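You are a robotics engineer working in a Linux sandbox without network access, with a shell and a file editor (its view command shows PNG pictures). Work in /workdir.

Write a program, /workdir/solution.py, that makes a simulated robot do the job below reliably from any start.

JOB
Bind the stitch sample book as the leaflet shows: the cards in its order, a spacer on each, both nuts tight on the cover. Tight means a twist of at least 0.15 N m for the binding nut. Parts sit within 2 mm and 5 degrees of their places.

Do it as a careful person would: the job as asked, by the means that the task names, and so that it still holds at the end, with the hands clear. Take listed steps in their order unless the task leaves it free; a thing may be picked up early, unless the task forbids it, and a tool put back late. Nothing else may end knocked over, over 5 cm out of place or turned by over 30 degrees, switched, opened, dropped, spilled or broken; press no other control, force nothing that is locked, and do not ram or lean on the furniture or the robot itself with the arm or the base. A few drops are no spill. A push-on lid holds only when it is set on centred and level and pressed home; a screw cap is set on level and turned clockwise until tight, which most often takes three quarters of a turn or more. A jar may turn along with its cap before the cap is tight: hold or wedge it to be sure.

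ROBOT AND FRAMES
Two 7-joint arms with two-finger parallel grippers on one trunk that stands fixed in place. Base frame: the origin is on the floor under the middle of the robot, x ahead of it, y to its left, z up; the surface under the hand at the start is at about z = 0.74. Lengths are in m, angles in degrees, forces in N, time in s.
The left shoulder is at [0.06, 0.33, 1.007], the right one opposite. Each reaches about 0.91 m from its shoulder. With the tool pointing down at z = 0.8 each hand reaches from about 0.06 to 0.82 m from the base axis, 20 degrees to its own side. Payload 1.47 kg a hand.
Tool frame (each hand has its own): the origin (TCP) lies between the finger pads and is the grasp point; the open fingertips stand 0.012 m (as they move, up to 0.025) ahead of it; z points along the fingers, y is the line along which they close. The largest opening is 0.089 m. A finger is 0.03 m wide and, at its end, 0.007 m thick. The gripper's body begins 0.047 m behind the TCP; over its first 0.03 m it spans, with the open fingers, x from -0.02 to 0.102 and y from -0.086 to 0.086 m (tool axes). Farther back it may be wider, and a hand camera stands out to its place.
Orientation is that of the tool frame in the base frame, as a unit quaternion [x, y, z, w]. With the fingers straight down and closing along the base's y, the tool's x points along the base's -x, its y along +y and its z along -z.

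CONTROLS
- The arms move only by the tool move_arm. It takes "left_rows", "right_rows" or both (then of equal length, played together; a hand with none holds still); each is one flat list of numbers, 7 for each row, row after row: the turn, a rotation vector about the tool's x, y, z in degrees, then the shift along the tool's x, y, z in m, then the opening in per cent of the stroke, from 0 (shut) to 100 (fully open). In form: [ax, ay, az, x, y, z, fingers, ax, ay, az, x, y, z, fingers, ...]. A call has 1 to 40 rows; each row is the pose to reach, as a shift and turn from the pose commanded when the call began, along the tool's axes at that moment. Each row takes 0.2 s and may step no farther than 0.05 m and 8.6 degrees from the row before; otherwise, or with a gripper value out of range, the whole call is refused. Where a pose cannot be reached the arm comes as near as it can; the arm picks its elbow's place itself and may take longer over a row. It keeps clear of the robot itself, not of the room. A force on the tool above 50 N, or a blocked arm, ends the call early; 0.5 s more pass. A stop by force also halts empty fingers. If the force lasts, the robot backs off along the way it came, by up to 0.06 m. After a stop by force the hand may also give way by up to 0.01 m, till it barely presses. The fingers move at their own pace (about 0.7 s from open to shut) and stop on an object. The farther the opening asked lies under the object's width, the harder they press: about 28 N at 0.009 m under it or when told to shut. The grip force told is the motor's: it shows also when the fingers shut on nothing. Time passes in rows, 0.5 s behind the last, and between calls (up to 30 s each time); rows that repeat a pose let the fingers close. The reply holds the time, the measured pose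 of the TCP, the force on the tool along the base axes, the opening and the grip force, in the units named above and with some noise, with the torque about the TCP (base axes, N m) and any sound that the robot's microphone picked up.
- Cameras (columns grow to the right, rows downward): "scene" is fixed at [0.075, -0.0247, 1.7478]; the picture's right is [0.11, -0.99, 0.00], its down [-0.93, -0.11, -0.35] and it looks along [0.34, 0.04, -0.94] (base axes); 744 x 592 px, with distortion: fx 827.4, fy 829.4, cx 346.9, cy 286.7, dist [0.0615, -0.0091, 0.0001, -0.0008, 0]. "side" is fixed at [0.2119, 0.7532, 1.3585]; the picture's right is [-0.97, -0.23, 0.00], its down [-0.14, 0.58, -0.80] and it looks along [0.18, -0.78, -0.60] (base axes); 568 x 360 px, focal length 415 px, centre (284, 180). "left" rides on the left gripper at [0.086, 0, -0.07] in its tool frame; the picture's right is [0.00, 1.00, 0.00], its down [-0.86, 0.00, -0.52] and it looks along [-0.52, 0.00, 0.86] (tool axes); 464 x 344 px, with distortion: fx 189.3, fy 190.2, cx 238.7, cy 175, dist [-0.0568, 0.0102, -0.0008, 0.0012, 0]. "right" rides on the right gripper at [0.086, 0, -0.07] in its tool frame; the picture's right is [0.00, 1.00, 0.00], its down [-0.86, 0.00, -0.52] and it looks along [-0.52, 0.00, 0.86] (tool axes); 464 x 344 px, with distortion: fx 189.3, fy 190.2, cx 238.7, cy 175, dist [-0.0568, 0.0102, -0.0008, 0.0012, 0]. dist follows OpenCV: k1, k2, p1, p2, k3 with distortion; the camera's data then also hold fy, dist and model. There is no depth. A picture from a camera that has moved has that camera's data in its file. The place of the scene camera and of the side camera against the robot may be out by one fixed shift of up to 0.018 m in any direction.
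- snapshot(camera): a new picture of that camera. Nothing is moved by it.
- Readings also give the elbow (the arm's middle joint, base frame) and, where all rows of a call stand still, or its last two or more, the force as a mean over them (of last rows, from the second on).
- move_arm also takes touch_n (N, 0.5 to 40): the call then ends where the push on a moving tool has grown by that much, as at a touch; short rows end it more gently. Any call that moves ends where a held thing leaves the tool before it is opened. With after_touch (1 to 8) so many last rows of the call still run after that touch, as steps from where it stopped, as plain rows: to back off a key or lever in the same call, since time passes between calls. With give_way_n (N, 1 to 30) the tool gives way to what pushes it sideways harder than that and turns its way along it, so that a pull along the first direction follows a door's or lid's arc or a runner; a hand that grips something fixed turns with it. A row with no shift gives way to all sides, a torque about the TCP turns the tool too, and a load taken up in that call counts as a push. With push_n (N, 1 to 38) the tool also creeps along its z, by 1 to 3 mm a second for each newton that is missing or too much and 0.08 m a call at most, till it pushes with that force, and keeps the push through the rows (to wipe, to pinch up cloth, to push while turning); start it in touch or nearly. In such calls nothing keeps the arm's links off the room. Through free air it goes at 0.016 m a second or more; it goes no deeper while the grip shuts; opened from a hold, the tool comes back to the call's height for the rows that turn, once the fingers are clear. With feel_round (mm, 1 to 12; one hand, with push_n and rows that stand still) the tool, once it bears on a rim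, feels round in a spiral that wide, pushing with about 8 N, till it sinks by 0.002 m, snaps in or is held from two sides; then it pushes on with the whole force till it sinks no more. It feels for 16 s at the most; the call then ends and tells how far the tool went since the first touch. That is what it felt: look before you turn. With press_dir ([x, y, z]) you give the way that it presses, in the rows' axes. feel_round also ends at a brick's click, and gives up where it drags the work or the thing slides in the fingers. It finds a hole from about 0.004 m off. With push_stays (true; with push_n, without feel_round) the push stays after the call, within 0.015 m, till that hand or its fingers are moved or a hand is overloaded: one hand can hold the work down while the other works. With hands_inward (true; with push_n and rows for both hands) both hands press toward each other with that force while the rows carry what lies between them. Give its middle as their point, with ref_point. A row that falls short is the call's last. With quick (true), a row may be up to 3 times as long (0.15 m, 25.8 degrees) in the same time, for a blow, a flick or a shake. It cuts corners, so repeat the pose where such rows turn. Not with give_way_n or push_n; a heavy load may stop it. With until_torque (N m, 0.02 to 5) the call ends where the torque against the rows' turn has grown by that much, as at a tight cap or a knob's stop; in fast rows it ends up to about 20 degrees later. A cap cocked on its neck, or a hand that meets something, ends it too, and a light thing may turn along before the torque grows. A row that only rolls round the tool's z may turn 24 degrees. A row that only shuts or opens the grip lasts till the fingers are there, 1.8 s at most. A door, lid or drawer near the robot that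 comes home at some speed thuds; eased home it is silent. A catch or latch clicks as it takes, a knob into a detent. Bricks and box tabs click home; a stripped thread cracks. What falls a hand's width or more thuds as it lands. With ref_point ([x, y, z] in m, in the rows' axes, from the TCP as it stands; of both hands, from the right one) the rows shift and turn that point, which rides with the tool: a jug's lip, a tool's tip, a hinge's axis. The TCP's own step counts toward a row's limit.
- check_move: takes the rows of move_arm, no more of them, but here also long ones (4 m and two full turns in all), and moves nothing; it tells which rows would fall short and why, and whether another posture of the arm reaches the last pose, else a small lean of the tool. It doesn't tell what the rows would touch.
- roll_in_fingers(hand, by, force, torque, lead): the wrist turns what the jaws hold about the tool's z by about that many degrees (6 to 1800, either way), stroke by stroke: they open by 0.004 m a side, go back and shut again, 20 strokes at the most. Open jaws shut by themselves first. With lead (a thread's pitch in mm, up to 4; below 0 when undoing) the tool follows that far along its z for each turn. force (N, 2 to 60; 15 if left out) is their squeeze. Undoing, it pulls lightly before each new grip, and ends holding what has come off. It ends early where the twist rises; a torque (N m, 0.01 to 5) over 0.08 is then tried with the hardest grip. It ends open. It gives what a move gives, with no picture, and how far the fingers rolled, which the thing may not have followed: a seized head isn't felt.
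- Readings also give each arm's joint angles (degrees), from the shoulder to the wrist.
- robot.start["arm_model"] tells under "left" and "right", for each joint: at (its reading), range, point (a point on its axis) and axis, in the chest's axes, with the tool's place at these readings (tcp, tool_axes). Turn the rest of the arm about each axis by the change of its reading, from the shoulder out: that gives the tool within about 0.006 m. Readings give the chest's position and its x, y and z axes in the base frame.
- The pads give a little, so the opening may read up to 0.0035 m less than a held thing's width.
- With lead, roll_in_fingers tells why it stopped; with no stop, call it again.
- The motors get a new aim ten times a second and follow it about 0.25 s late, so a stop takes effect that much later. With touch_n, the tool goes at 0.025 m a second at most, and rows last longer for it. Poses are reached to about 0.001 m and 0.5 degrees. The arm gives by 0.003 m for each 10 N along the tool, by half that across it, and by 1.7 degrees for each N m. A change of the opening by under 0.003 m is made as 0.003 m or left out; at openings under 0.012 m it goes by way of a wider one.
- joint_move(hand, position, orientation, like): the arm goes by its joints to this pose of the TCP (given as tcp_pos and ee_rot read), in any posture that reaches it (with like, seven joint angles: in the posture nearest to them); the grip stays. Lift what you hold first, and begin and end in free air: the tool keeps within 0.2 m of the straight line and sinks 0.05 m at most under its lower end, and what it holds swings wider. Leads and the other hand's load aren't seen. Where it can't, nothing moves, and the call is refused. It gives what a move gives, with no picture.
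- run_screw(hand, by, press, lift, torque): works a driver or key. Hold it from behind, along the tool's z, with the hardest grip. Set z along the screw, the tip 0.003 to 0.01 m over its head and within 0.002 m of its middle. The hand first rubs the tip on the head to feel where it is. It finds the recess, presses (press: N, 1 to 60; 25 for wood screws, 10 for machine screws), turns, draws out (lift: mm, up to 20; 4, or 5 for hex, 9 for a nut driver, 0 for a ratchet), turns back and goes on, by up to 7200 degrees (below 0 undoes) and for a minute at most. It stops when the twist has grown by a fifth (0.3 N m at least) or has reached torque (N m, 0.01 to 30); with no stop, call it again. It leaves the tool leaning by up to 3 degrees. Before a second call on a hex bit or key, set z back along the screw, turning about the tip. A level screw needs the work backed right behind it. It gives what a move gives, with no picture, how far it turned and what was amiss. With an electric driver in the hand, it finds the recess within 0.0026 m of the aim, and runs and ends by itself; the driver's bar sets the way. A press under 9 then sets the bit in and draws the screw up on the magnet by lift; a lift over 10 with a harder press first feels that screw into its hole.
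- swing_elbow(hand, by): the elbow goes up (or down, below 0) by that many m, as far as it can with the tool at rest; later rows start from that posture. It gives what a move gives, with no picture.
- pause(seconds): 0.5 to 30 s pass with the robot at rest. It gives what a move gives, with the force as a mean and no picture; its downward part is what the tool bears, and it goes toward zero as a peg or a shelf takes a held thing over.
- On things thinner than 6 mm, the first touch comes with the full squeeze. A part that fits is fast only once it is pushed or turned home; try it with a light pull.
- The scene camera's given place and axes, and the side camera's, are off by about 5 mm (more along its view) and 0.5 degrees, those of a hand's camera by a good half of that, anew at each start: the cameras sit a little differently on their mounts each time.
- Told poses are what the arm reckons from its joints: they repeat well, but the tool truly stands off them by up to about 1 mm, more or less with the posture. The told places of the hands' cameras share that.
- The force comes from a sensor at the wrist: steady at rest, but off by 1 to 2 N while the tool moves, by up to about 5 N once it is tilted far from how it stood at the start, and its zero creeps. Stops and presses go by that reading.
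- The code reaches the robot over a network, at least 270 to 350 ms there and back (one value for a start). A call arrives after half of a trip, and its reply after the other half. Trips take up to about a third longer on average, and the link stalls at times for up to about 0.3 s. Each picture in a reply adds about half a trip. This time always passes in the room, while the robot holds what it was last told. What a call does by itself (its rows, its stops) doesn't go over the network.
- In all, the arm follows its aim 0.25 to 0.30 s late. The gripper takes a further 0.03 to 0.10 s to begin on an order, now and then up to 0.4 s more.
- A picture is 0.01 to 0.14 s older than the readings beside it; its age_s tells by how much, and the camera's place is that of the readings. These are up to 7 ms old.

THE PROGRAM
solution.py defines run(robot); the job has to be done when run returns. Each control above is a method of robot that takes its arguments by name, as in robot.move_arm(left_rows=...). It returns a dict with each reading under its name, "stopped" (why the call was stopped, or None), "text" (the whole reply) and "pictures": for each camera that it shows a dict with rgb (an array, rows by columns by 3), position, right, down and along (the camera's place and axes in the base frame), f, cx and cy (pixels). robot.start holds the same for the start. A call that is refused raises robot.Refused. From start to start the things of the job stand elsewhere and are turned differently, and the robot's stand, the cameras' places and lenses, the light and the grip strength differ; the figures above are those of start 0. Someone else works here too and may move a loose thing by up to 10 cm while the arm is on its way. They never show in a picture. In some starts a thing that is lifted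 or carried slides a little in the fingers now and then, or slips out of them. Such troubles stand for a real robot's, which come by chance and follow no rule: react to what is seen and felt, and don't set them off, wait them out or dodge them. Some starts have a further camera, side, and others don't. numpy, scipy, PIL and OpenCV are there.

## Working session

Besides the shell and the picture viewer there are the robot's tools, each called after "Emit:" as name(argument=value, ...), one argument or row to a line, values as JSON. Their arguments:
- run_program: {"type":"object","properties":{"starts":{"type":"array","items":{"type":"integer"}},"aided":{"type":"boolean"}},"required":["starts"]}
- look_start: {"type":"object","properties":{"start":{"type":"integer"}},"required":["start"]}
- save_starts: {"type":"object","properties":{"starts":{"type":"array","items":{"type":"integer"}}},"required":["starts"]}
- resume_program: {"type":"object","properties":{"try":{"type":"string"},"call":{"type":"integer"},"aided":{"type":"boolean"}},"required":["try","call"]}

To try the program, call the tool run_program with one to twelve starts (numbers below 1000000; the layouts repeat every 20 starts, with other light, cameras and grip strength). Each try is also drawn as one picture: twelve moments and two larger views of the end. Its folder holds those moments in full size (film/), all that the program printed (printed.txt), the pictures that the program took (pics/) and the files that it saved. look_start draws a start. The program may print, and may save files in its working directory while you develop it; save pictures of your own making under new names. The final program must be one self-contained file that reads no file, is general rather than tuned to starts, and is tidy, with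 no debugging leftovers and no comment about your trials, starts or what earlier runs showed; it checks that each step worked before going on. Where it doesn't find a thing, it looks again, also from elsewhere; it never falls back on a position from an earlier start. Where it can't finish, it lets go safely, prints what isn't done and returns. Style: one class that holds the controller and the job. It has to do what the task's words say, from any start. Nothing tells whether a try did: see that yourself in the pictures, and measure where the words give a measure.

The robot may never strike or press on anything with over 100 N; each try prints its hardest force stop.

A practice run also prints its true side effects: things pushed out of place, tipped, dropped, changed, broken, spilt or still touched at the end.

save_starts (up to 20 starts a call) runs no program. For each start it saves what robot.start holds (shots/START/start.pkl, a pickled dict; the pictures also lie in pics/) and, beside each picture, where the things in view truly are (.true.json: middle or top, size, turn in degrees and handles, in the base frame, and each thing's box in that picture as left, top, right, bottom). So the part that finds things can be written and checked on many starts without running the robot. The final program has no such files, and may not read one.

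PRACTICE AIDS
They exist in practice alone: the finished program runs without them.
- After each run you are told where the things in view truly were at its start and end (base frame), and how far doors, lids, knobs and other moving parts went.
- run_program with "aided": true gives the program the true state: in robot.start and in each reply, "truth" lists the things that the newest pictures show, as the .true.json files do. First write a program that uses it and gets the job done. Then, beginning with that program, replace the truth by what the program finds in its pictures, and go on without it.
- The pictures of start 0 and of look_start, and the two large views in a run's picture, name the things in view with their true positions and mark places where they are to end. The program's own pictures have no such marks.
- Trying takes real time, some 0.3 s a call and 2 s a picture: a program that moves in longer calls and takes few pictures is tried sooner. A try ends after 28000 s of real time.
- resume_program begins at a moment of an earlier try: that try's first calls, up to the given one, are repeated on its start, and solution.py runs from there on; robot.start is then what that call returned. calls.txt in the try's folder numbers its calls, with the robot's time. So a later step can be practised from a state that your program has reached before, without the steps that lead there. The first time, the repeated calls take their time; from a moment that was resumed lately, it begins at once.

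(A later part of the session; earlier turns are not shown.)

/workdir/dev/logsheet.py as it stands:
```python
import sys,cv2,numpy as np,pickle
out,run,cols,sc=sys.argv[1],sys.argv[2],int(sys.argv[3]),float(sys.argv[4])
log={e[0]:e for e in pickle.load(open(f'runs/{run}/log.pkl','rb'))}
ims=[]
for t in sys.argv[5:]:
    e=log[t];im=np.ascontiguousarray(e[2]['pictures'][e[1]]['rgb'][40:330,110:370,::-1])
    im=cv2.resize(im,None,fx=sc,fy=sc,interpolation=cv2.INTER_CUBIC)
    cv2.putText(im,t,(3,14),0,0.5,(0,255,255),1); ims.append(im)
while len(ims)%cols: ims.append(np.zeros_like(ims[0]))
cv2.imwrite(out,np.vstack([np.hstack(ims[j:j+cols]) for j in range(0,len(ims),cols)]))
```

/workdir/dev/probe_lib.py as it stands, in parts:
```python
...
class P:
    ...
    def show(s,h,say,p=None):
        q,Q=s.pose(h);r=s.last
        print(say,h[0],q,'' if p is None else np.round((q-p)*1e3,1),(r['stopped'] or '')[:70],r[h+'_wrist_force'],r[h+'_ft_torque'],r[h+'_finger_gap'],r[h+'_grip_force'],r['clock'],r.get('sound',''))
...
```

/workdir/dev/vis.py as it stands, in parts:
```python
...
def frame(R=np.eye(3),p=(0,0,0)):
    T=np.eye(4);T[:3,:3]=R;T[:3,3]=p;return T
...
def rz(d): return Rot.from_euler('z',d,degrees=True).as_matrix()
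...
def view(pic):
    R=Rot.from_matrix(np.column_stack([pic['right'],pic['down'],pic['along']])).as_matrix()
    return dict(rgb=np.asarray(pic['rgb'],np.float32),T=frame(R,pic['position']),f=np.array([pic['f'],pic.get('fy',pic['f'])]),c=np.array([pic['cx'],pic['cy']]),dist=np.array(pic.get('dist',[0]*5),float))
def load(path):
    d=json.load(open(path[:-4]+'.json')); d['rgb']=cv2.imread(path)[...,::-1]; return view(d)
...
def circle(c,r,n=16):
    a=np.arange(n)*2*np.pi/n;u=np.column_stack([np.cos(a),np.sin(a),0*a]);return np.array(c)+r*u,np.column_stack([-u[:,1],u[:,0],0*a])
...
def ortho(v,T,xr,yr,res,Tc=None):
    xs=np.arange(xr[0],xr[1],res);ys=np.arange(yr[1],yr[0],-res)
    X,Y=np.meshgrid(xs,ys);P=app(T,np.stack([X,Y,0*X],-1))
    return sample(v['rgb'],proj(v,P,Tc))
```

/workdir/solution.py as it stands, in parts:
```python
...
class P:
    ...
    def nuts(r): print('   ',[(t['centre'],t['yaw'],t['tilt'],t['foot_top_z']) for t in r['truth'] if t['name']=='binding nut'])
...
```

```bash
cd /workdir; head -40 $(ls -d runs/* | tail -1)/printed.txt | cut -c1-400
```

```text
grip r [ 0.3352 -0.1351  0.7787] [ 0.2 -0.9  1. ]  [0.1, -0.4, 2.7] [0.04, 0.03, 0.01] 0.0237 10.8 304.0 
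over r [ 0.5427 -0.0393  0.8241] [-0.3  0.7 -0.4]  [0.3, -0.2, -0.5] [0.05, 0.05, 0.01] 0.0237 10.6 309.3 
    [([0.604, 0.235, 0.752], -105.0, 0, [0.746, 0.759]), ([0.542, -0.04, 0.797], -100.0, 1, [0.791, 0.804])]
down 0.8135 r [ 0.5431 -0.0395  0.8208] [0.1 0.5 7.3] stopped in row 5 (right hand): the force on the tool changed by as muc [0.6, -0.2, -0.2] [0.03, 0.04, 0.02] 0.0237 10.5 311.7 
    [([0.604, 0.235, 0.752], -105.0, 0, [0.746, 0.759]), ([0.543, -0.04, 0.794], -101.0, 0, [0.787, 0.8])]
['clock: 331.6', 'fingers rolled: 360.0', 'strokes: 3'] ['stopped', 'text', 'clock', 'fingers rolled', 'strokes', 'truth', 'pictures']
roll r [ 0.5428 -0.0398  0.8211]   [-0.1, -0.3, 0.1] [0.06, -0.01, 0.01] 0.0352 0.0 331.6 
[8.7, 30.4, 25.3, 104.0, -16.3, 49.6, 41.4]
    [([0.604, 0.235, 0.752], -105.0, 0, [0.746, 0.759]), ([0.542, -0.041, 0.793], -101.0, 0, [0.787, 0.8])]
['clock: 360.3', 'fingers rolled: 360.0', 'strokes: 4'] ['stopped', 'text', 'clock', 'fingers rolled', 'strokes', 'truth', 'pictures']
roll r [ 0.5435 -0.04    0.8203]   [0.4, -0.5, 0.1] [0.09, 0.07, 0.0] 0.0352 0.3 360.3 
[32.4, 28.1, -1.6, 104.2, 0.9, 48.2, 29.8]
    [([0.604, 0.235, 0.752], -105.0, 0, [0.746, 0.759]), ([0.543, -0.041, 0.792], -104.0, 0, [0.786, 0.799])]
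['clock: 388.2', 'fingers rolled: 360.0', 'strokes: 4'] ['stopped', 'text', 'clock', 'fingers rolled', 'strokes', 'truth', 'pictures']
roll r [ 0.5438 -0.0394  0.82  ]   [-0.1, -0.9, -0.1] [0.13, 0.0, 0.02] 0.0345 0.1 388.2 
[33.4, 28.5, -2.4, 103.5, 0.5, 48.9, 30.7]
    [([0.604, 0.235, 0.752], -105.0, 0, [0.746, 0.759]), ([0.543, -0.041, 0.792], -112.0, 0, [0.785, 0.798])]
['clock: 416.5', 'fingers rolled: 360.0', 'strokes: 4'] ['stopped', 'text', 'clock', 'fingers rolled', 'strokes', 'truth', 'pictures']
roll r [ 0.5431 -0.0387  0.8192]   [-0.1, -0.3, 0.0] [0.06, -0.01, 0.01] 0.0345 0.1 416.5 
[34.6, 28.4, -3.7, 103.9, 1.3, 48.4, 30.5]
    [([0.604, 0.235, 0.752], -105.0, 0, [0.746, 0.759]), ([0.542, -0.04, 0.791], -112.0, 0, [0.784, 0.797])]
    [([0.604, 0.235, 0.752], -105.0, 0, [0.746, 0.759]), ([0.542, -0.04, 0.791], -112.0, 0, [0.784, 0.797])]
grip l [0.604  0.2342 0.7784] [ 0.  -0.7  0.8]  [-0.2, 0.0, -0.3] [0.05, -0.09, -0.01] 0.022 7.1 434.8 
over l [0.543  0.0596 0.8257] [ 0.  -0.4  1.2]  [-0.6, -0.3, -0.5] [0.03, -0.1, 0.0] 0.022 7.2 439.9 
    [([0.543, 0.06, 0.8], -112.0, 0, [0.793, 0.806]), ([0.542, -0.04, 0.791], -112.0, 0, [0.784, 0.797])]
down 0.8135 l [0.5432 0.0599 0.8198] [ 0.2 -0.1  6.3] stopped in row 9 (left hand): the force on the tool changed by as much [-0.6, -0.3, 0.1] [0.03, -0.12, -0.01] 0.022 6.7 443.0 
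    [([0.543, 0.06, 0.794], -113.0, 0, [0.787, 0.8]), ([0.542, -0.04, 0.791], -112.0, 0, [0.784, 0.797])]
turn l [0.543  0.06   0.8193] [ 0.   0.  -0.5]  [-2.3, 0.5, 2.4] [0.14, 0.05, -0.02] 0.022 7.9 446.0 
turn l [0.5432 0.0603 0.8184] [ 0.2  0.3 -0.9]  [-0.6, -0.5, -1.4] [0.01, -0.02, 0.0] 0.022 8.7 447.1 
    [([0.543, 0.061, 0.794], -179.0, 0, [0.787, 0.8]), ([0.543, -0.039, 0.791], -112.0, 0, [0.784, 0.797])]
turn l [0.5431 0.0602 0.8175] [-0.1  0.1 -0.7]  [-1.4, 0.3, 3.0] [0.09, -0.06, 0.02] 0.0241 15.3 457.8 
turn l [0.5431 0.0603 0.8173] [ 0.   0.1 -0.2]  [-0.5, 0.2, 2.3] [0.06, 0.04, -0.01] 0.0241 14.7 459.9 
    [([0.543, 0.06, 0.794], 69.0, 0, [0.787, 0.8]), ([0.543, -0.04, 0.791], -112.0, 0, [0.784, 0.797])]
turn l [0.5433 0.0598 0.8153] [ 0.1 -0.3 -1.4]  [-1.8, 0.1, 2.7] [0.12, -0.09, 0.01] 0.0224 11.0 470.2 
turn l [0.5434 0.0598 0.8152] [ 0.1  0.  -0.1]  [-1.0, 0.2, 3.0] [0.1, 0.01, 0.02] 0.0224 11.3 472.3 
    [([0.543, 0.06, 0.793], -43.0, 0, [0.787, 0.8]), ([0.543, -0.04, 0.791], -112.0, 0, [0.784, 0.797])]
turn l [0.5434 0.0598 0.8137] [-0.   0.  -1.2]  [-1.4, -0.1, 3.7] [0.1, -0.05, 0.01] 0.0241 14.6 483.5 
turn l [0.5435 0.0599 0.8136] [ 0.1  0.1 -0.1]  [-1.3, 0.3, 3.8] [0.09, -0.02, 0.02] 0.0241 14.3 485.6 
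    [([0.544, 0.06, 0.793], -155.0, 0, [0.786, 0.8]), ([0.543, -0.04, 0.791], -112.0, 0, [0.784, 0.797])]
turn l [0.5436 0.0594 0.8117] [ 0.1 -0.4 -1.5]  [-1.2, 0.4, 2.6] [0.15, -0.03, 0.03] 0.0224 10.0 496.8 
```

```bash
cd /workdir; for r in runs/*; do echo $r; stat -c '%y %n' $r/solution.py $r/printed.txt $r/film.png $r/calls.txt| cut -c12-19,36-; done; stat -c '%y %n' solution.py; ls -la --time-style=full-iso runs/006_start0/pics | awk '{print $7,$9}' | grep png | sed -n '1p;5p;30p;56,90p' | cut -c1-8,19-; python3 dev/logsheet.py v/a.png 006_start0 4 1.7 righthover rightlift rightdown rightdone lefthover leftlift leftdown leftdone
```

```text
runs/002_start0
15:15:59 runs/002_start0/solution.py
15:16:52 runs/002_start0/printed.txt
00:00:00 runs/002_start0/film.png
00:00:00 runs/002_start0/calls.txt
runs/003_start0
15:20:36 runs/003_start0/solution.py
15:22:08 runs/003_start0/printed.txt
00:00:00 runs/003_start0/film.png
00:00:00 runs/003_start0/calls.txt
runs/004_start0
15:23:34 runs/004_start0/solution.py
15:24:24 runs/004_start0/printed.txt
00:00:00 runs/004_start0/film.png
00:00:00 runs/004_start0/calls.txt
runs/005_start0
15:25:41 runs/005_start0/solution.py
15:32:27 runs/005_start0/printed.txt
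00:00:00 runs/005_start0/film.png
00:00:00 runs/005_start0/calls.txt
runs/006_start0
15:33:56 runs/006_start0/solution.py
16:05:36 runs/006_start0/printed.txt
00:00:00 runs/006_start0/film.png
00:00:00 runs/006_start0/calls.txt
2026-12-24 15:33:35.442185888 +0000 solution.py
00:00:00 243_right.png
00:00:00 256_right.png
```

View /workdir/v/a.png

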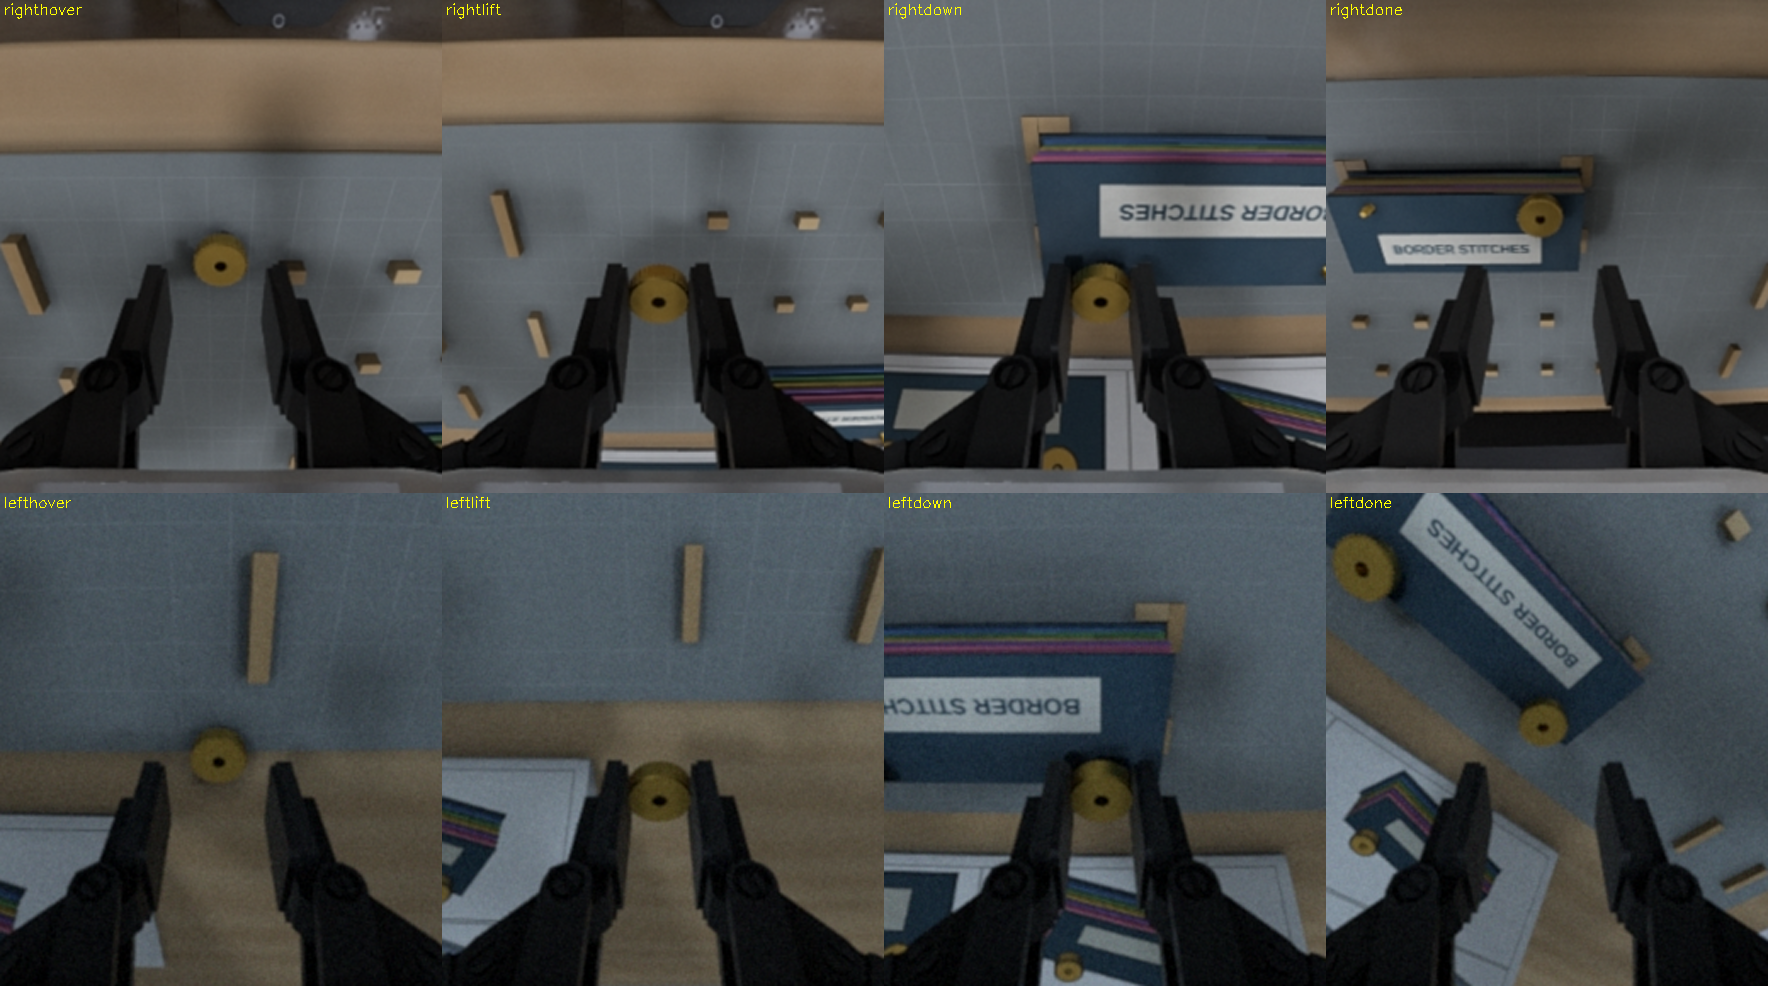

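```bash
cd /workdir; cat > dev/o2.py <<'E'
import sys;sys.path.insert(0,'dev')
from vis import *
ims=[]
for i,(x,y,yaw) in ((7,(None,None,None)),):
    pass
def leaf(i):
    import glob
    for f in glob.glob(f'shots/{i}/pics/*.true.json'):
        for t in json.load(open(f))['things']:
            if 'leaflet' in t['name']: return t
for i,cam in((4,'scene'),(2,'scene')):
    t=leaf(i);s=pickle.load(open(f'shots/{i}/start.pkl','rb'));v=view(s['pictures'][cam])
    T=frame(rz(t['yaw']),(*t['centre'][:2],0.74))@frame(Rot.from_euler('x',63,degrees=True).as_matrix(),(0,-0.0965,0))
    im=ortho(v,T,(-.23,.23),(-.02,.32),0.0005)
    im=np.clip(im,0,255).astype(np.uint8)[...,::-1].copy()
    for x in np.arange(-200,201,50):
        for y in np.arange(0,301,50): cv2.circle(im,(int((x+230)*2),int((320-y)*2)),2,(0,0,255),-1)
    ims.append(im)
cv2.imwrite('v/a.png',np.hstack(ims))
E
python3 dev/o2.py
```

```text
(no output)
```

View /workdir/v/a.png

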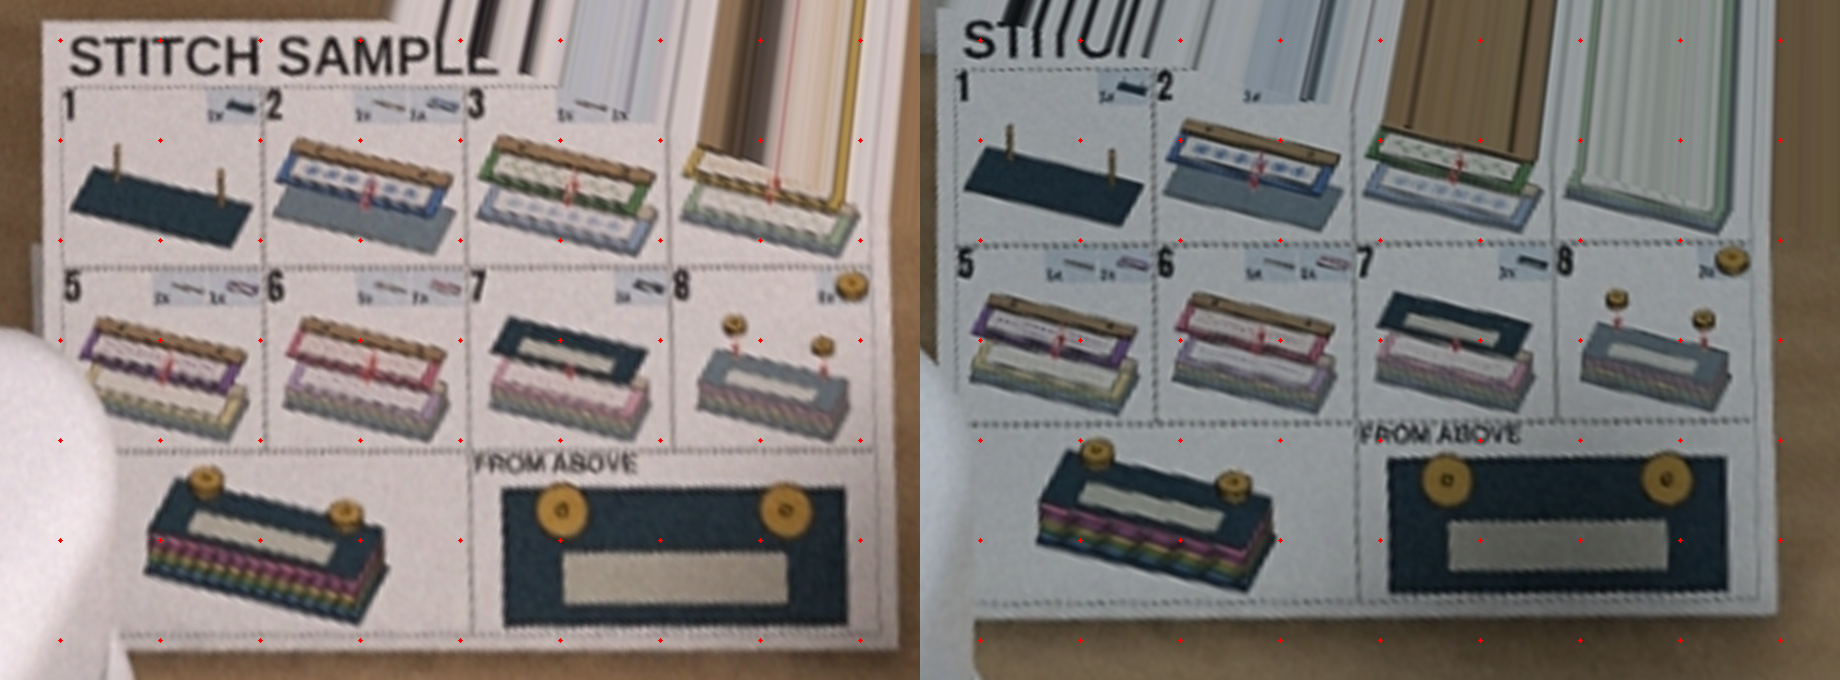

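```bash
cd /workdir; mkdir -p src; cat > src/a_vision.py <<'E'
"""Binds the stitch sample book: cards and spacers onto the posts, then the cover and two nuts.

Poses are 4x4 matrices. A flat part's frame lies in the middle of its top face, with x along
its length and y toward its holes. The tool frame is the robot's own.
"""
import itertools
from types import SimpleNamespace

import cv2
import numpy as np
from scipy.optimize import linear_sum_assignment
from scipy.spatial.transform import Rotation

MM = 0.001
DEG = np.pi / 180


# ---------------------------------------------------------------- poses

def frame(rotation=np.eye(3), position=(0, 0, 0)):
    pose = np.eye(4)
    pose[:3, :3], pose[:3, 3] = rotation, position
    return pose


def shift(x=0.0, y=0.0, z=0.0):
    return frame(position=(x, y, z))


def turn(axis, degrees):
    return frame(Rotation.from_euler(axis, degrees, degrees=True).as_matrix())


def twist(vector):
    """The pose of a shift (m) and a rotation vector (rad)."""
    return frame(Rotation.from_rotvec(vector[3:6]).as_matrix(), vector[:3])


def carried(pose, points):
    return np.asarray(points) @ pose[:3, :3].T + pose[:3, 3]


def yaw_of(pose):
    return np.arctan2(pose[1, 0], pose[0, 0]) / DEG


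def tilt_of(pose):
    return np.arccos(min(1.0, abs(pose[2, 2]))) / DEG


def levelled(pose):
    return shift(*pose[:3, 3]) @ turn('z', yaw_of(pose))


def wrapped(degrees):
    return (degrees + 180) % 360 - 180


def apart(first, second):
    """The level distance between two poses."""
    return float(np.linalg.norm(first[:2, 3] - second[:2, 3]))


def variations(pose, x=(0,), y=(0,), z=(0,), roll=(0,), pitch=(0,), yaw=(0,)):
    """The pose with every mix of these shifts (mm) and turns (degrees) along its own axes."""
    grid = np.array(list(itertools.product(x, y, z, roll, pitch, yaw)), float)
    changes = np.tile(np.eye(4), (len(grid), 1, 1))
    changes[:, :3, :3] = Rotation.from_rotvec(grid[:, 3:] * DEG).as_matrix()
    changes[:, :3, 3] = grid[:, :3] * MM
    return pose @ changes


def steps(limit, step):
    count = int(round(limit / step))
    return np.arange(-count, count + 1) * step


# ---------------------------------------------------------------- shapes
# An edge point is a row of six numbers: its place, and the direction that leads off its face.

def segment(start, end, outward, z=0.0, spacing=3.0):
    start, end = np.array(start, float), np.array(end, float)
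    length = np.linalg.norm(end - start)
    along = np.linspace(2, length - 2, max(2, int(length / spacing))) / length
    return np.array([[*(start + share * (end - start)) * MM, z * MM, *outward, 0] for share in along])


def outline(x0, x1, y0, y1, z=0.0, spacing=3.0):
    return np.vstack([segment((x0, y0), (x1, y0), (0, -1), z, spacing),
                      segment((x0, y1), (x1, y1), (0, 1), z, spacing),
                      segment((x0, y0), (x0, y1), (-1, 0), z, spacing / 2),
                      segment((x1, y0), (x1, y1), (1, 0), z, spacing / 2)])


def ring(x, y, radius, count=16, hole=True):
    angles = np.arange(count) * 2 * np.pi / count
    spokes = np.column_stack([np.cos(angles), np.sin(angles), np.zeros(count)])
    return np.hstack([((x, y, 0) + radius * spokes) * MM, -spokes if hole else spokes])


def patch(xs, ys, z=0.0):
    return np.array(list(itertools.product(xs, ys, [z])), float) * MM


def mirrored(edges):
    return np.vstack([edges * (sx, sy, 1, sx, sy, 1) for sx in (1, -1) for sy in (1, -1)])


CARD = SimpleNamespace(
    name='card', length=0.150, width=0.056, height=0.003, spine=0.020, sideways=(0, 180),
    edges=np.vstack([outline(-75, 75, -28, 28), outline(-65, 65, -22.5, 7.5, 2.8),
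                     ring(-50, 20, 3), ring(50, 20, 3)]),
    face=patch(steps(40, 8), (15, 19, 23)), white=patch((-61, -59, 59, 61), steps(9, 3) - 7, 2.8))
COVER = SimpleNamespace(
    name='front cover', length=0.150, width=0.056, height=0.003, spine=0.020,
    edges=np.vstack([outline(-75, 75, -28, 28), outline(-50, 50, -20, 2), ring(-50, 20, 3), ring(50, 20, 3)]),
    face=patch(steps(40, 8), (10, 16, 22)), white=patch((-47, -46, 46, 47), steps(6, 3) - 9))
SPACER = SimpleNamespace(
    name='spacer', length=0.150, width=0.016, height=0.003, spine=0.0,
    edges=np.vstack([outline(-75, 75, -8, 8), ring(-50, 0, 3), ring(50, 0, 3)]),
    face=patch((-66, -60, -36, -24, -12, 0, 12, 24, 36, 60, 66), (-3, 0, 3)))
NUT = SimpleNamespace(
    name='nut', length=0.024, width=0.024, height=0.013, spine=0.0,
    edges=np.vstack([ring(0, 0, 12, 40, hole=False), ring(0, 0, 2.5)]),
    face=ring(0, 0, 7)[:, :3])
JIG = SimpleNamespace(edges=mirrored(np.vstack([
    segment((84.5, 16.5), (84.5, 37.5), (1, 0), 1, 2), segment((63.5, 37.5), (84.5, 37.5), (0, 1), 1, 2),
    segment((77.5, 16.5), (77.5, 30.5), (-1, 0), 1, 2), segment((63.5, 30.5), (77.5, 30.5), (0, -1), 1, 2)])))
BACK = SimpleNamespace(
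    name='back cover', length=0.154, width=0.060, height=0.003, spine=0.020,
    edges=np.vstack([segment((-60, side * 30), (60, side * 30), (0, side)) for side in (1, -1)]
                    + [segment((side * 77, -14), (side * 77, 14), (side, 0)) for side in (1, -1)] + [JIG.edges]),
    face=patch(steps(64, 8), (-12, -4, 4, 12)))


# ---------------------------------------------------------------- pictures

def project(view, points, camera=None):
    camera = view.camera if camera is None else camera
    local = (np.asarray(points) - camera[:3, 3]) @ camera[:3, :3]
    depth = np.maximum(local[..., 2], 0.002)
    x, y = np.clip(local[..., 0] / depth, -2, 2), np.clip(local[..., 1] / depth, -2, 2)
    k1, k2, p1, p2, k3 = view.distortion
    r = x * x + y * y
    gain = 1 + r * (k1 + r * (k2 + r * k3))
    bent = [x * gain + 2 * p1 * x * y + p2 * (r + 2 * x * x), y * gain + p1 * (r + 2 * y * y) + 2 * p2 * x * y]
    return np.stack(bent, -1) * view.focal + view.centre


def sample(image, pixels, method=cv2.INTER_CUBIC):
    flat = pixels.reshape(len(pixels), -1, 2).astype(np.float32)
    values = cv2.remap(image, flat, None, method, borderMode=cv2.BORDER_CONSTANT)
    return values.reshape(pixels.shape[:-1] + image.shape[2:])


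def visible(view, pixels):
    return sample(view.free, pixels, cv2.INTER_NEAREST) > 0


def hide(view, corners):
    """Marks what lies behind a convex body as not to be looked at."""
    hull = cv2.convexHull(np.round(project(view, corners)).astype(np.int32))
    cv2.fillConvexPoly(view.free, hull, 0)
    cv2.polylines(view.free, [hull], True, 0, 4)


def make_view(picture, mount_error=np.eye(4)):
    axes = Rotation.from_matrix(np.column_stack([picture['right'], picture['down'], picture['along']]))
    rgb = np.asarray(picture['rgb'], np.float32)
    free = np.zeros(rgb.shape[:2], np.uint8)
    free[4:-4, 4:-4] = 1
    return SimpleNamespace(
        rgb=rgb, free=free, camera=frame(axes.as_matrix(), picture['position']) @ mount_error, maps={},
        focal=np.array([picture['f'], picture.get('fy', picture['f'])]),
        centre=np.array([picture['cx'], picture['cy']]), distortion=np.array(picture.get('dist', np.zeros(5))))


def colour_at(view, points):
    """The median log colour at these points, or None where too few of them show."""
    pixels = project(view, points)
    pixels = pixels[visible(view, pixels)]
    if len(pixels) < 4:
        return None
    return np.log(np.maximum(np.median(sample(view.rgb, pixels), 0), 0) + 4)


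def tint(log_colour):
    """Red against green and yellow against blue, whatever the brightness."""
    red, green, blue = np.moveaxis(log_colour, -1, 0)
    return np.stack([(red - green) / 2 ** 0.5, (red + green - 2 * blue) / 6 ** 0.5], -1)


def rectify(view, plane, xs, ys):
    """The picture laid onto a plane's grid (rows follow ys), and where it shows anything."""
    grid = np.stack(np.meshgrid(xs, ys, [0.0]), -1)[:, :, 0]
    pixels = project(view, carried(plane, grid))
    return np.maximum(sample(view.rgb, pixels, cv2.INTER_LINEAR), 0), visible(view, pixels)


def edge_maps(rgb, free, spread):
    """For each of eight directions, how clearly (0 to 1) the colour changes across it nearby."""
    smooth = cv2.GaussianBlur(np.log(rgb + 25), (0, 0), 0.9)
    gx, gy = (cv2.Sobel(smooth, cv2.CV_32F, *order, scale=0.125) for order in ((1, 0), (0, 1)))
    xx, xy, yy = (gx * gx).sum(2), (gx * gy).sum(2), (gy * gy).sum(2)
    angles = np.arange(8) * np.pi / 8
    across = [np.sqrt(np.maximum(xx * c * c + 2 * xy * c * s + yy * s * s, 0))
              for c, s in zip(np.cos(angles), np.sin(angles))]
    free = cv2.erode(free.astype(np.uint8), np.ones((5, 5), np.uint8))
    maps = []
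    for k in range(8):
        clear = np.maximum(across[k] - 1.5 * across[(k + 4) % 8] - 0.008, 0) * free
        clear = cv2.dilate((clear / (clear + 0.025)).astype(np.float32), np.ones((spread, spread), np.uint8))
        maps.append(cv2.GaussianBlur(clear, (0, 0), spread / 4))
    return np.array(maps)


def direction_bin(dx, dy):
    return np.round(np.arctan2(dy, dx) / (np.pi / 8)).astype(int) % 8


def pixel_edges(view, points, normals, tangents, camera=None):
    """Edge points as pixels, with the unit direction in the picture that leads off the face."""
    pixels = project(view, points, camera)
    along = project(view, points + 1e-4 * tangents, camera) - pixels
    across = np.stack([-along[..., 1], along[..., 0]], -1) / (np.linalg.norm(along, axis=-1, keepdims=True) + 1e-12)
    side = ((project(view, points + 1e-4 * normals, camera) - pixels) * across).sum(-1, keepdims=True)
    return pixels, np.where(side < 0, -across, across)


def posed_edges(edges, poses):
    """Places, normals and tangents of edge points, for one pose or a stack of them."""
    axes = np.swapaxes(poses[..., :3, :3], -1, -2)
    tangents = np.cross((0, 0, 1), edges[:, 3:])
    return edges[:, :3] @ axes + poses[..., None, :3, 3], edges[:, 3:] @ axes, tangents @ axes


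def likeliest(view, shape, poses, count=3, spread=3):
    """Those of many poses at which the shape's edges agree best with the picture."""
    if spread not in view.maps:
        view.maps[spread] = edge_maps(view.rgb, view.free, spread)
    edges = shape.edges[::max(1, len(shape.edges) // 70)]
    scores = []
    for some in np.array_split(poses, len(poses) // 2000 + 1):
        pixels, across = pixel_edges(view, *posed_edges(edges, some))
        column, row = np.moveaxis(np.clip(np.round(pixels), 0, np.array(view.free.shape[::-1]) - 1).astype(int), -1, 0)
        hits = view.maps[spread][direction_bin(across[..., 0], across[..., 1]), row, column]
        scores.append(hits.sum(1) / np.maximum(view.free[row, column].sum(1), 0.6 * len(edges)))
    return poses[np.argsort(-np.concatenate(scores))[:count]]


def trace(view, edges, pose, reach, camera):
    """Finds, near each visible edge point, the first clear change of colour off the face."""
    pixels, across = pixel_edges(view, *posed_edges(edges, pose), camera)
    shown = visible(view, pixels - 2 * across) & visible(view, pixels + 2 * across)
    edges, pixels, across = edges[shown], pixels[shown], across[shown]
    if not len(edges):
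        return SimpleNamespace(points=np.zeros((0, 3)), pixels=pixels, across=across, shown=0)
    offsets = steps(reach + 1, 0.25)
    along = across[:, ::-1] * (-1, 1)
    comb = offsets[:, None, None] * across[:, None, None] + steps(0.8, 0.8)[:, None] * along[:, None, None]
    profile = np.maximum(sample(view.rgb, pixels[:, None, None] + comb).mean(2), 0) ** GAMMA
    slope = np.linalg.norm(profile[:, 4:] - profile[:, :-4], axis=2)
    before, middle, after = slope[:, :-2], slope[:, 1:-1], slope[:, 2:]
    peaks = middle * (middle > before) * (middle >= after)
    floor = np.maximum(0.45 * peaks.max(1), 0.045 * GAMMA * profile.mean((1, 2)))
    clear = peaks > floor[:, None]
    pick = np.arange(len(edges)), clear.argmax(1)
    bend = np.minimum(before[pick] - 2 * middle[pick] + after[pick], -1e-9)
    found = offsets[3:-3][pick[1]] + 0.25 * np.clip(0.5 * (before[pick] - after[pick]) / bend, -1, 1)
    keep = clear.any(1)
    return SimpleNamespace(points=edges[keep, :3], pixels=(pixels + found[:, None] * across)[keep],
                           across=across[keep], shown=len(edges))


def fit(views, shape, pose, slack, mount_slack=(0, 0), reaches=(4, 3, 2, 1.5)):
    """Fits a shape's pose to its edges in one or more views, and with it a camera's mount if asked.

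    slack is how far the pose may be off: x, y, z in mm and roll, pitch, yaw in degrees.
    The result's support is the share of the visible edges that lie where the pose puts them.
    """
    scale = np.repeat([MM, DEG, MM, DEG], 3) * np.concatenate([slack, np.repeat(mount_slack, 3)])
    loose = np.flatnonzero(scale)

    def poses(values):
        change = np.zeros(12)
        change[loose] = values * scale[loose]
        return pose @ twist(change[:6]), twist(change[6:])

    def misses(values):
        part, mount = poses(values)
        return np.concatenate([((project(view, carried(part, seen.points), view.camera @ mount) - seen.pixels)
                                * seen.across).sum(1) for view, seen in zip(views, traces)])

    values = np.zeros(len(loose))
    for reach in reaches:
        part, mount = poses(values)
        traces = [trace(view, shape.edges, part, reach, view.camera @ mount) for view in views]
        errors = misses(values)
        slopes = np.column_stack([(misses(values + 1e-3 * unit) - errors) / 1e-3 for unit in np.eye(len(loose))])
        change = np.zeros(len(loose))
        for width in reach * np.array([1, 0.5, 0.3, 0.2, 0.2, 0.2]):
            weighted = slopes.T * (2 / (1 + ((errors + slopes @ change) / width) ** 2))
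            change = -np.linalg.solve(weighted @ slopes + np.eye(len(loose)), weighted @ errors + values)
        values = values + change
    part, mount = poses(values)
    shown = sum(seen.shown for seen in traces)
    support = (np.abs(misses(values)) < 0.6).sum() / max(shown, 0.3 * len(shape.edges) * len(views))
    return SimpleNamespace(shape=shape, pose=part, mount=mount, support=support, misses=misses(values), traces=traces)


GAMMA = 1.0


def fingertip(gap):
    """How far the fingertips stand ahead of the TCP at an opening."""
    return float(np.sqrt(0.0564 ** 2 - (gap / 2 - 0.0087) ** 2) - 0.0314)


def box(xs, ys, zs):
    return np.array(list(itertools.product(xs, ys, zs)), float)


def hide_gripper(view, tool, gap):
    inner, tip = gap / 2, fingertip(gap)
    for side in (1, -1):
        for corners in (box((-0.016, 0.016), (inner, inner + 0.007), (tip - 0.06, tip)),
                        box((-0.016, 0.016), (inner, inner + 0.014), (tip - 0.06, tip - 0.018)),
                        np.vstack([box((-0.016, 0.016), (inner + 0.002, inner + 0.028), (tip - 0.06, tip - 0.04)),
                                   box((-0.016, 0.016), (0.008, 0.075), (-0.07,))])):
            hide(view, carried(tool, corners * (1, side, 1)))
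    hide(view, carried(tool, box((-0.03, 0.03), (-0.05, 0.05), (-0.08, -0.059))))
E
cat > dev/geo.py <<'E'
import sys,pickle;sys.path.insert(0,'src')
from a_vision import *
import a_vision as A
np.set_printoptions(precision=2,suppress=True,linewidth=150)
def tool_of(r,h): return frame(Rotation.from_quat(r[h+'_ee_rot']).as_matrix(),r[h+'_tcp_pos'])
def hv(e,X=np.eye(4)):
    t,c,r,last=e;v=make_view(r['pictures'][c],X)
    v.tool=tool_of(last,c);hide_gripper(v,v.tool,last[c+'_finger_gap']);return v
L5={e[0]:e for e in pickle.load(open('runs/005_start0/log.pkl','rb'))}
L6={e[0]:e for e in pickle.load(open('runs/006_start0/log.pkl','rb'))}
L2={e[0]:e for e in pickle.load(open('runs/002_start0/log.pkl','rb'))}
def v2(t,X=np.eye(4)):
    v=make_view(L2[t][2]['pictures']['right'],X)
    v.tool=make_view(L2[t][2]['pictures']['right']).camera@np.linalg.inv(frame(np.array([[0,-.855,-.519],[1,0,0],[0,-.519,.855]]),(.0867,0,-.0696)))
    hide_gripper(v,v.tool,0.0888);return v
def draw(v,fs,sc=2,crop=None):
    im=v.rgb.copy();im=255*(im/255)**.75;im[v.free==0]=im[v.free==0]*.6+(40,0,40)
    im=cv2.resize(np.clip(im,0,255).astype(np.uint8)[...,::-1],None,fx=sc,fy=sc,interpolation=cv2.INTER_CUBIC)
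    for f in fs:
        for p in project(v,carried(f.pose,f.shape.edges[:,:3])): cv2.circle(im,tuple(np.round((p+.5)*sc-.5).astype(int)),0 if sc<2 else 1,(0,0,255),-1)
    if crop: im=im[int(crop[2]*sc):int(crop[3]*sc),int(crop[0]*sc):int(crop[1]*sc)]
    return np.ascontiguousarray(im)
def p6(T): return np.r_[T[:3,3]*1e3,Rotation.from_matrix(T[:3,:3]).as_rotvec()/DEG]
E
cat > dev/g1.py <<'E'
from geo import *
bx,by=.448,.01
book=shift(bx+.075,by,.749)@turn('z',-90)
# hand-eye of the right hand from the spacers and the back cover
S=SimpleNamespace(edges=np.vstack([SPACER.edges+(0,0.055*k,0,0,0,0) for k in range(-2,3)]))
sp=shift(bx-.068,by,.758)
for g in (1.0,1.5,2.2):
    A.GAMMA=g
    f=fit([v2(t) for t in('book2','book3','book4','sp0','sp1','sp2')],S,sp,(2,2,.01,.2,.2,.3),(3,.4),(6,4,3,2,1.5,1.5))
    print(g,'support',f.support,'X',p6(f.mount),'pose',p6(np.linalg.inv(sp)@f.pose),'mad',np.median(abs(f.misses)))
    k=0
    for tr in f.traces:
        m=f.misses[k:k+len(tr.points)];k+=len(m);P=tr.points.copy();P[:,1]=(P[:,1]+.0275)%.055-.0275
        print('   long %.2f end %.2f hole %.2f'%tuple(np.median(m[s]) for s in (abs(P[:,1])>.0079,abs(P[:,0])>.0749,np.hypot(abs(P[:,0])-.05,P[:,1])<.004)))
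A.GAMMA=1.0
X=f.mount
ims=[draw(v2('book4',X),[SimpleNamespace(shape=BACK,pose=book)],2.5,(110,370,40,330))]
for t,sh in(('card2_over',CARD),('sp2_over',SPACER)):
    v=hv(L5[t],X);g=v.tool@shift(0,0,fingertip(sh.width)-.0045)@turn('x',180)@turn('z',180)
    f=fit([v],sh,g,(5,2,3,3,5,3));print(t,f.support,p6(np.linalg.inv(g)@f.pose));ims.append(draw(v,[f],2.5,(110,370,40,330)))
cv2.imwrite('v/a.png',np.hstack(ims))
E
PYTHONPATH=dev python3 dev/g1.py
```

```text
Traceback (most recent call last):
  File "/workdir/dev/g1.py", line 1, in <module>
    from geo import *
  File "/workdir/dev/geo.py", line 2, in <module>
    from a_vision import *
  File "/workdir/src/a_vision.py", line 9, in <module>
    import cv2
ModuleNotFoundError: No module named 'cv2'
```

View /workdir/v/a.png

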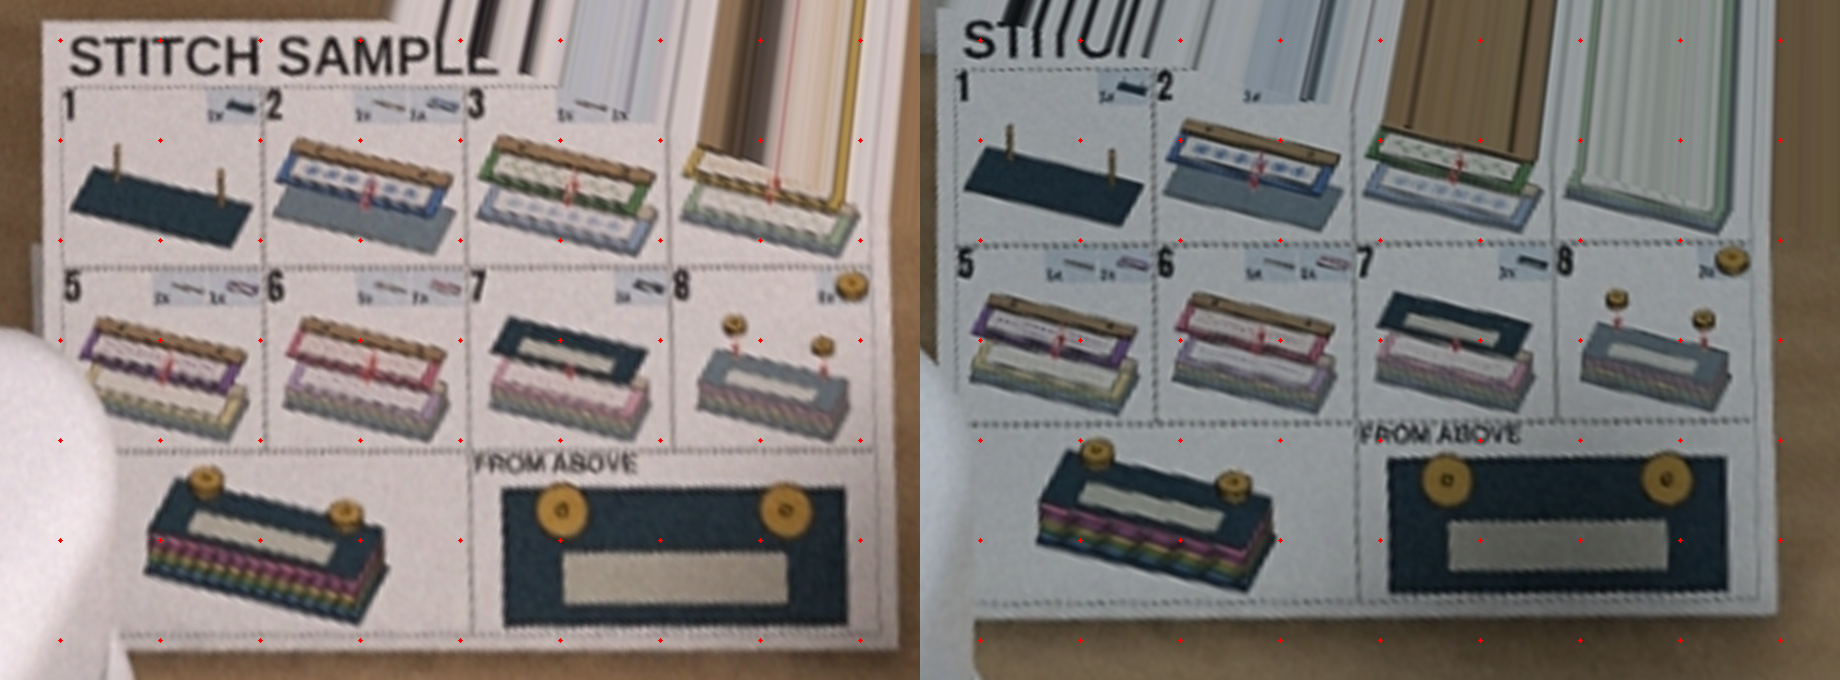

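```bash
cd /workdir; python3 dev/g1.py
```

```text
1.0 support 0.9730755954435623 X [ 1.17  0.   -0.74 -0.1   0.06  0.05] pose [ 0.28 -0.    0.    0.02 -0.13  0.09] mad 0.12549557817727072
   long 0.03 end -0.12 hole 0.07
   long -0.11 end 0.21 hole -0.10
   long -0.02 end -0.14 hole -0.12
   long -0.05 end 0.19 hole -0.08
   long -0.02 end 0.17 hole -0.19
   long -0.01 end 0.02 hole -0.11
1.5 support 0.9689333793579565 X [ 1.17 -0.05 -0.75 -0.11  0.06  0.06] pose [ 0.23 -0.    0.    0.02 -0.13  0.09] mad 0.12527502555245268
   long 0.10 end -0.06 hole 0.22
   long 0.01 end 0.26 hole 0.08
   long 0.07 end -0.10 hole 0.04
   long 0.04 end 0.21 hole 0.10
   long 0.05 end 0.22 hole -0.01
   long 0.06 end 0.06 hole 0.05
2.2 support 0.9520193303417328 X [ 1.19 -0.14 -0.76 -0.12  0.06  0.05] pose [ 0.17  0.03 -0.    0.02 -0.12  0.11] mad 0.1800764478746771
   long 0.21 end 0.03 hole 0.39
   long 0.14 end 0.28 hole 0.23
   long 0.18 end -0.10 hole 0.19
   long 0.16 end 0.29 hole 0.26
   long 0.15 end 0.28 hole 0.17
   long 0.17 end 0.11 hole 0.23
card2_over 0.6810631229235881 [ 0.03 -0.69 -0.72  3.49  0.28 -0.58]
sp2_over 0.9166666666666666 [ 2.13  0.16 -1.72 -0.23 -0.31 -0.09]
```

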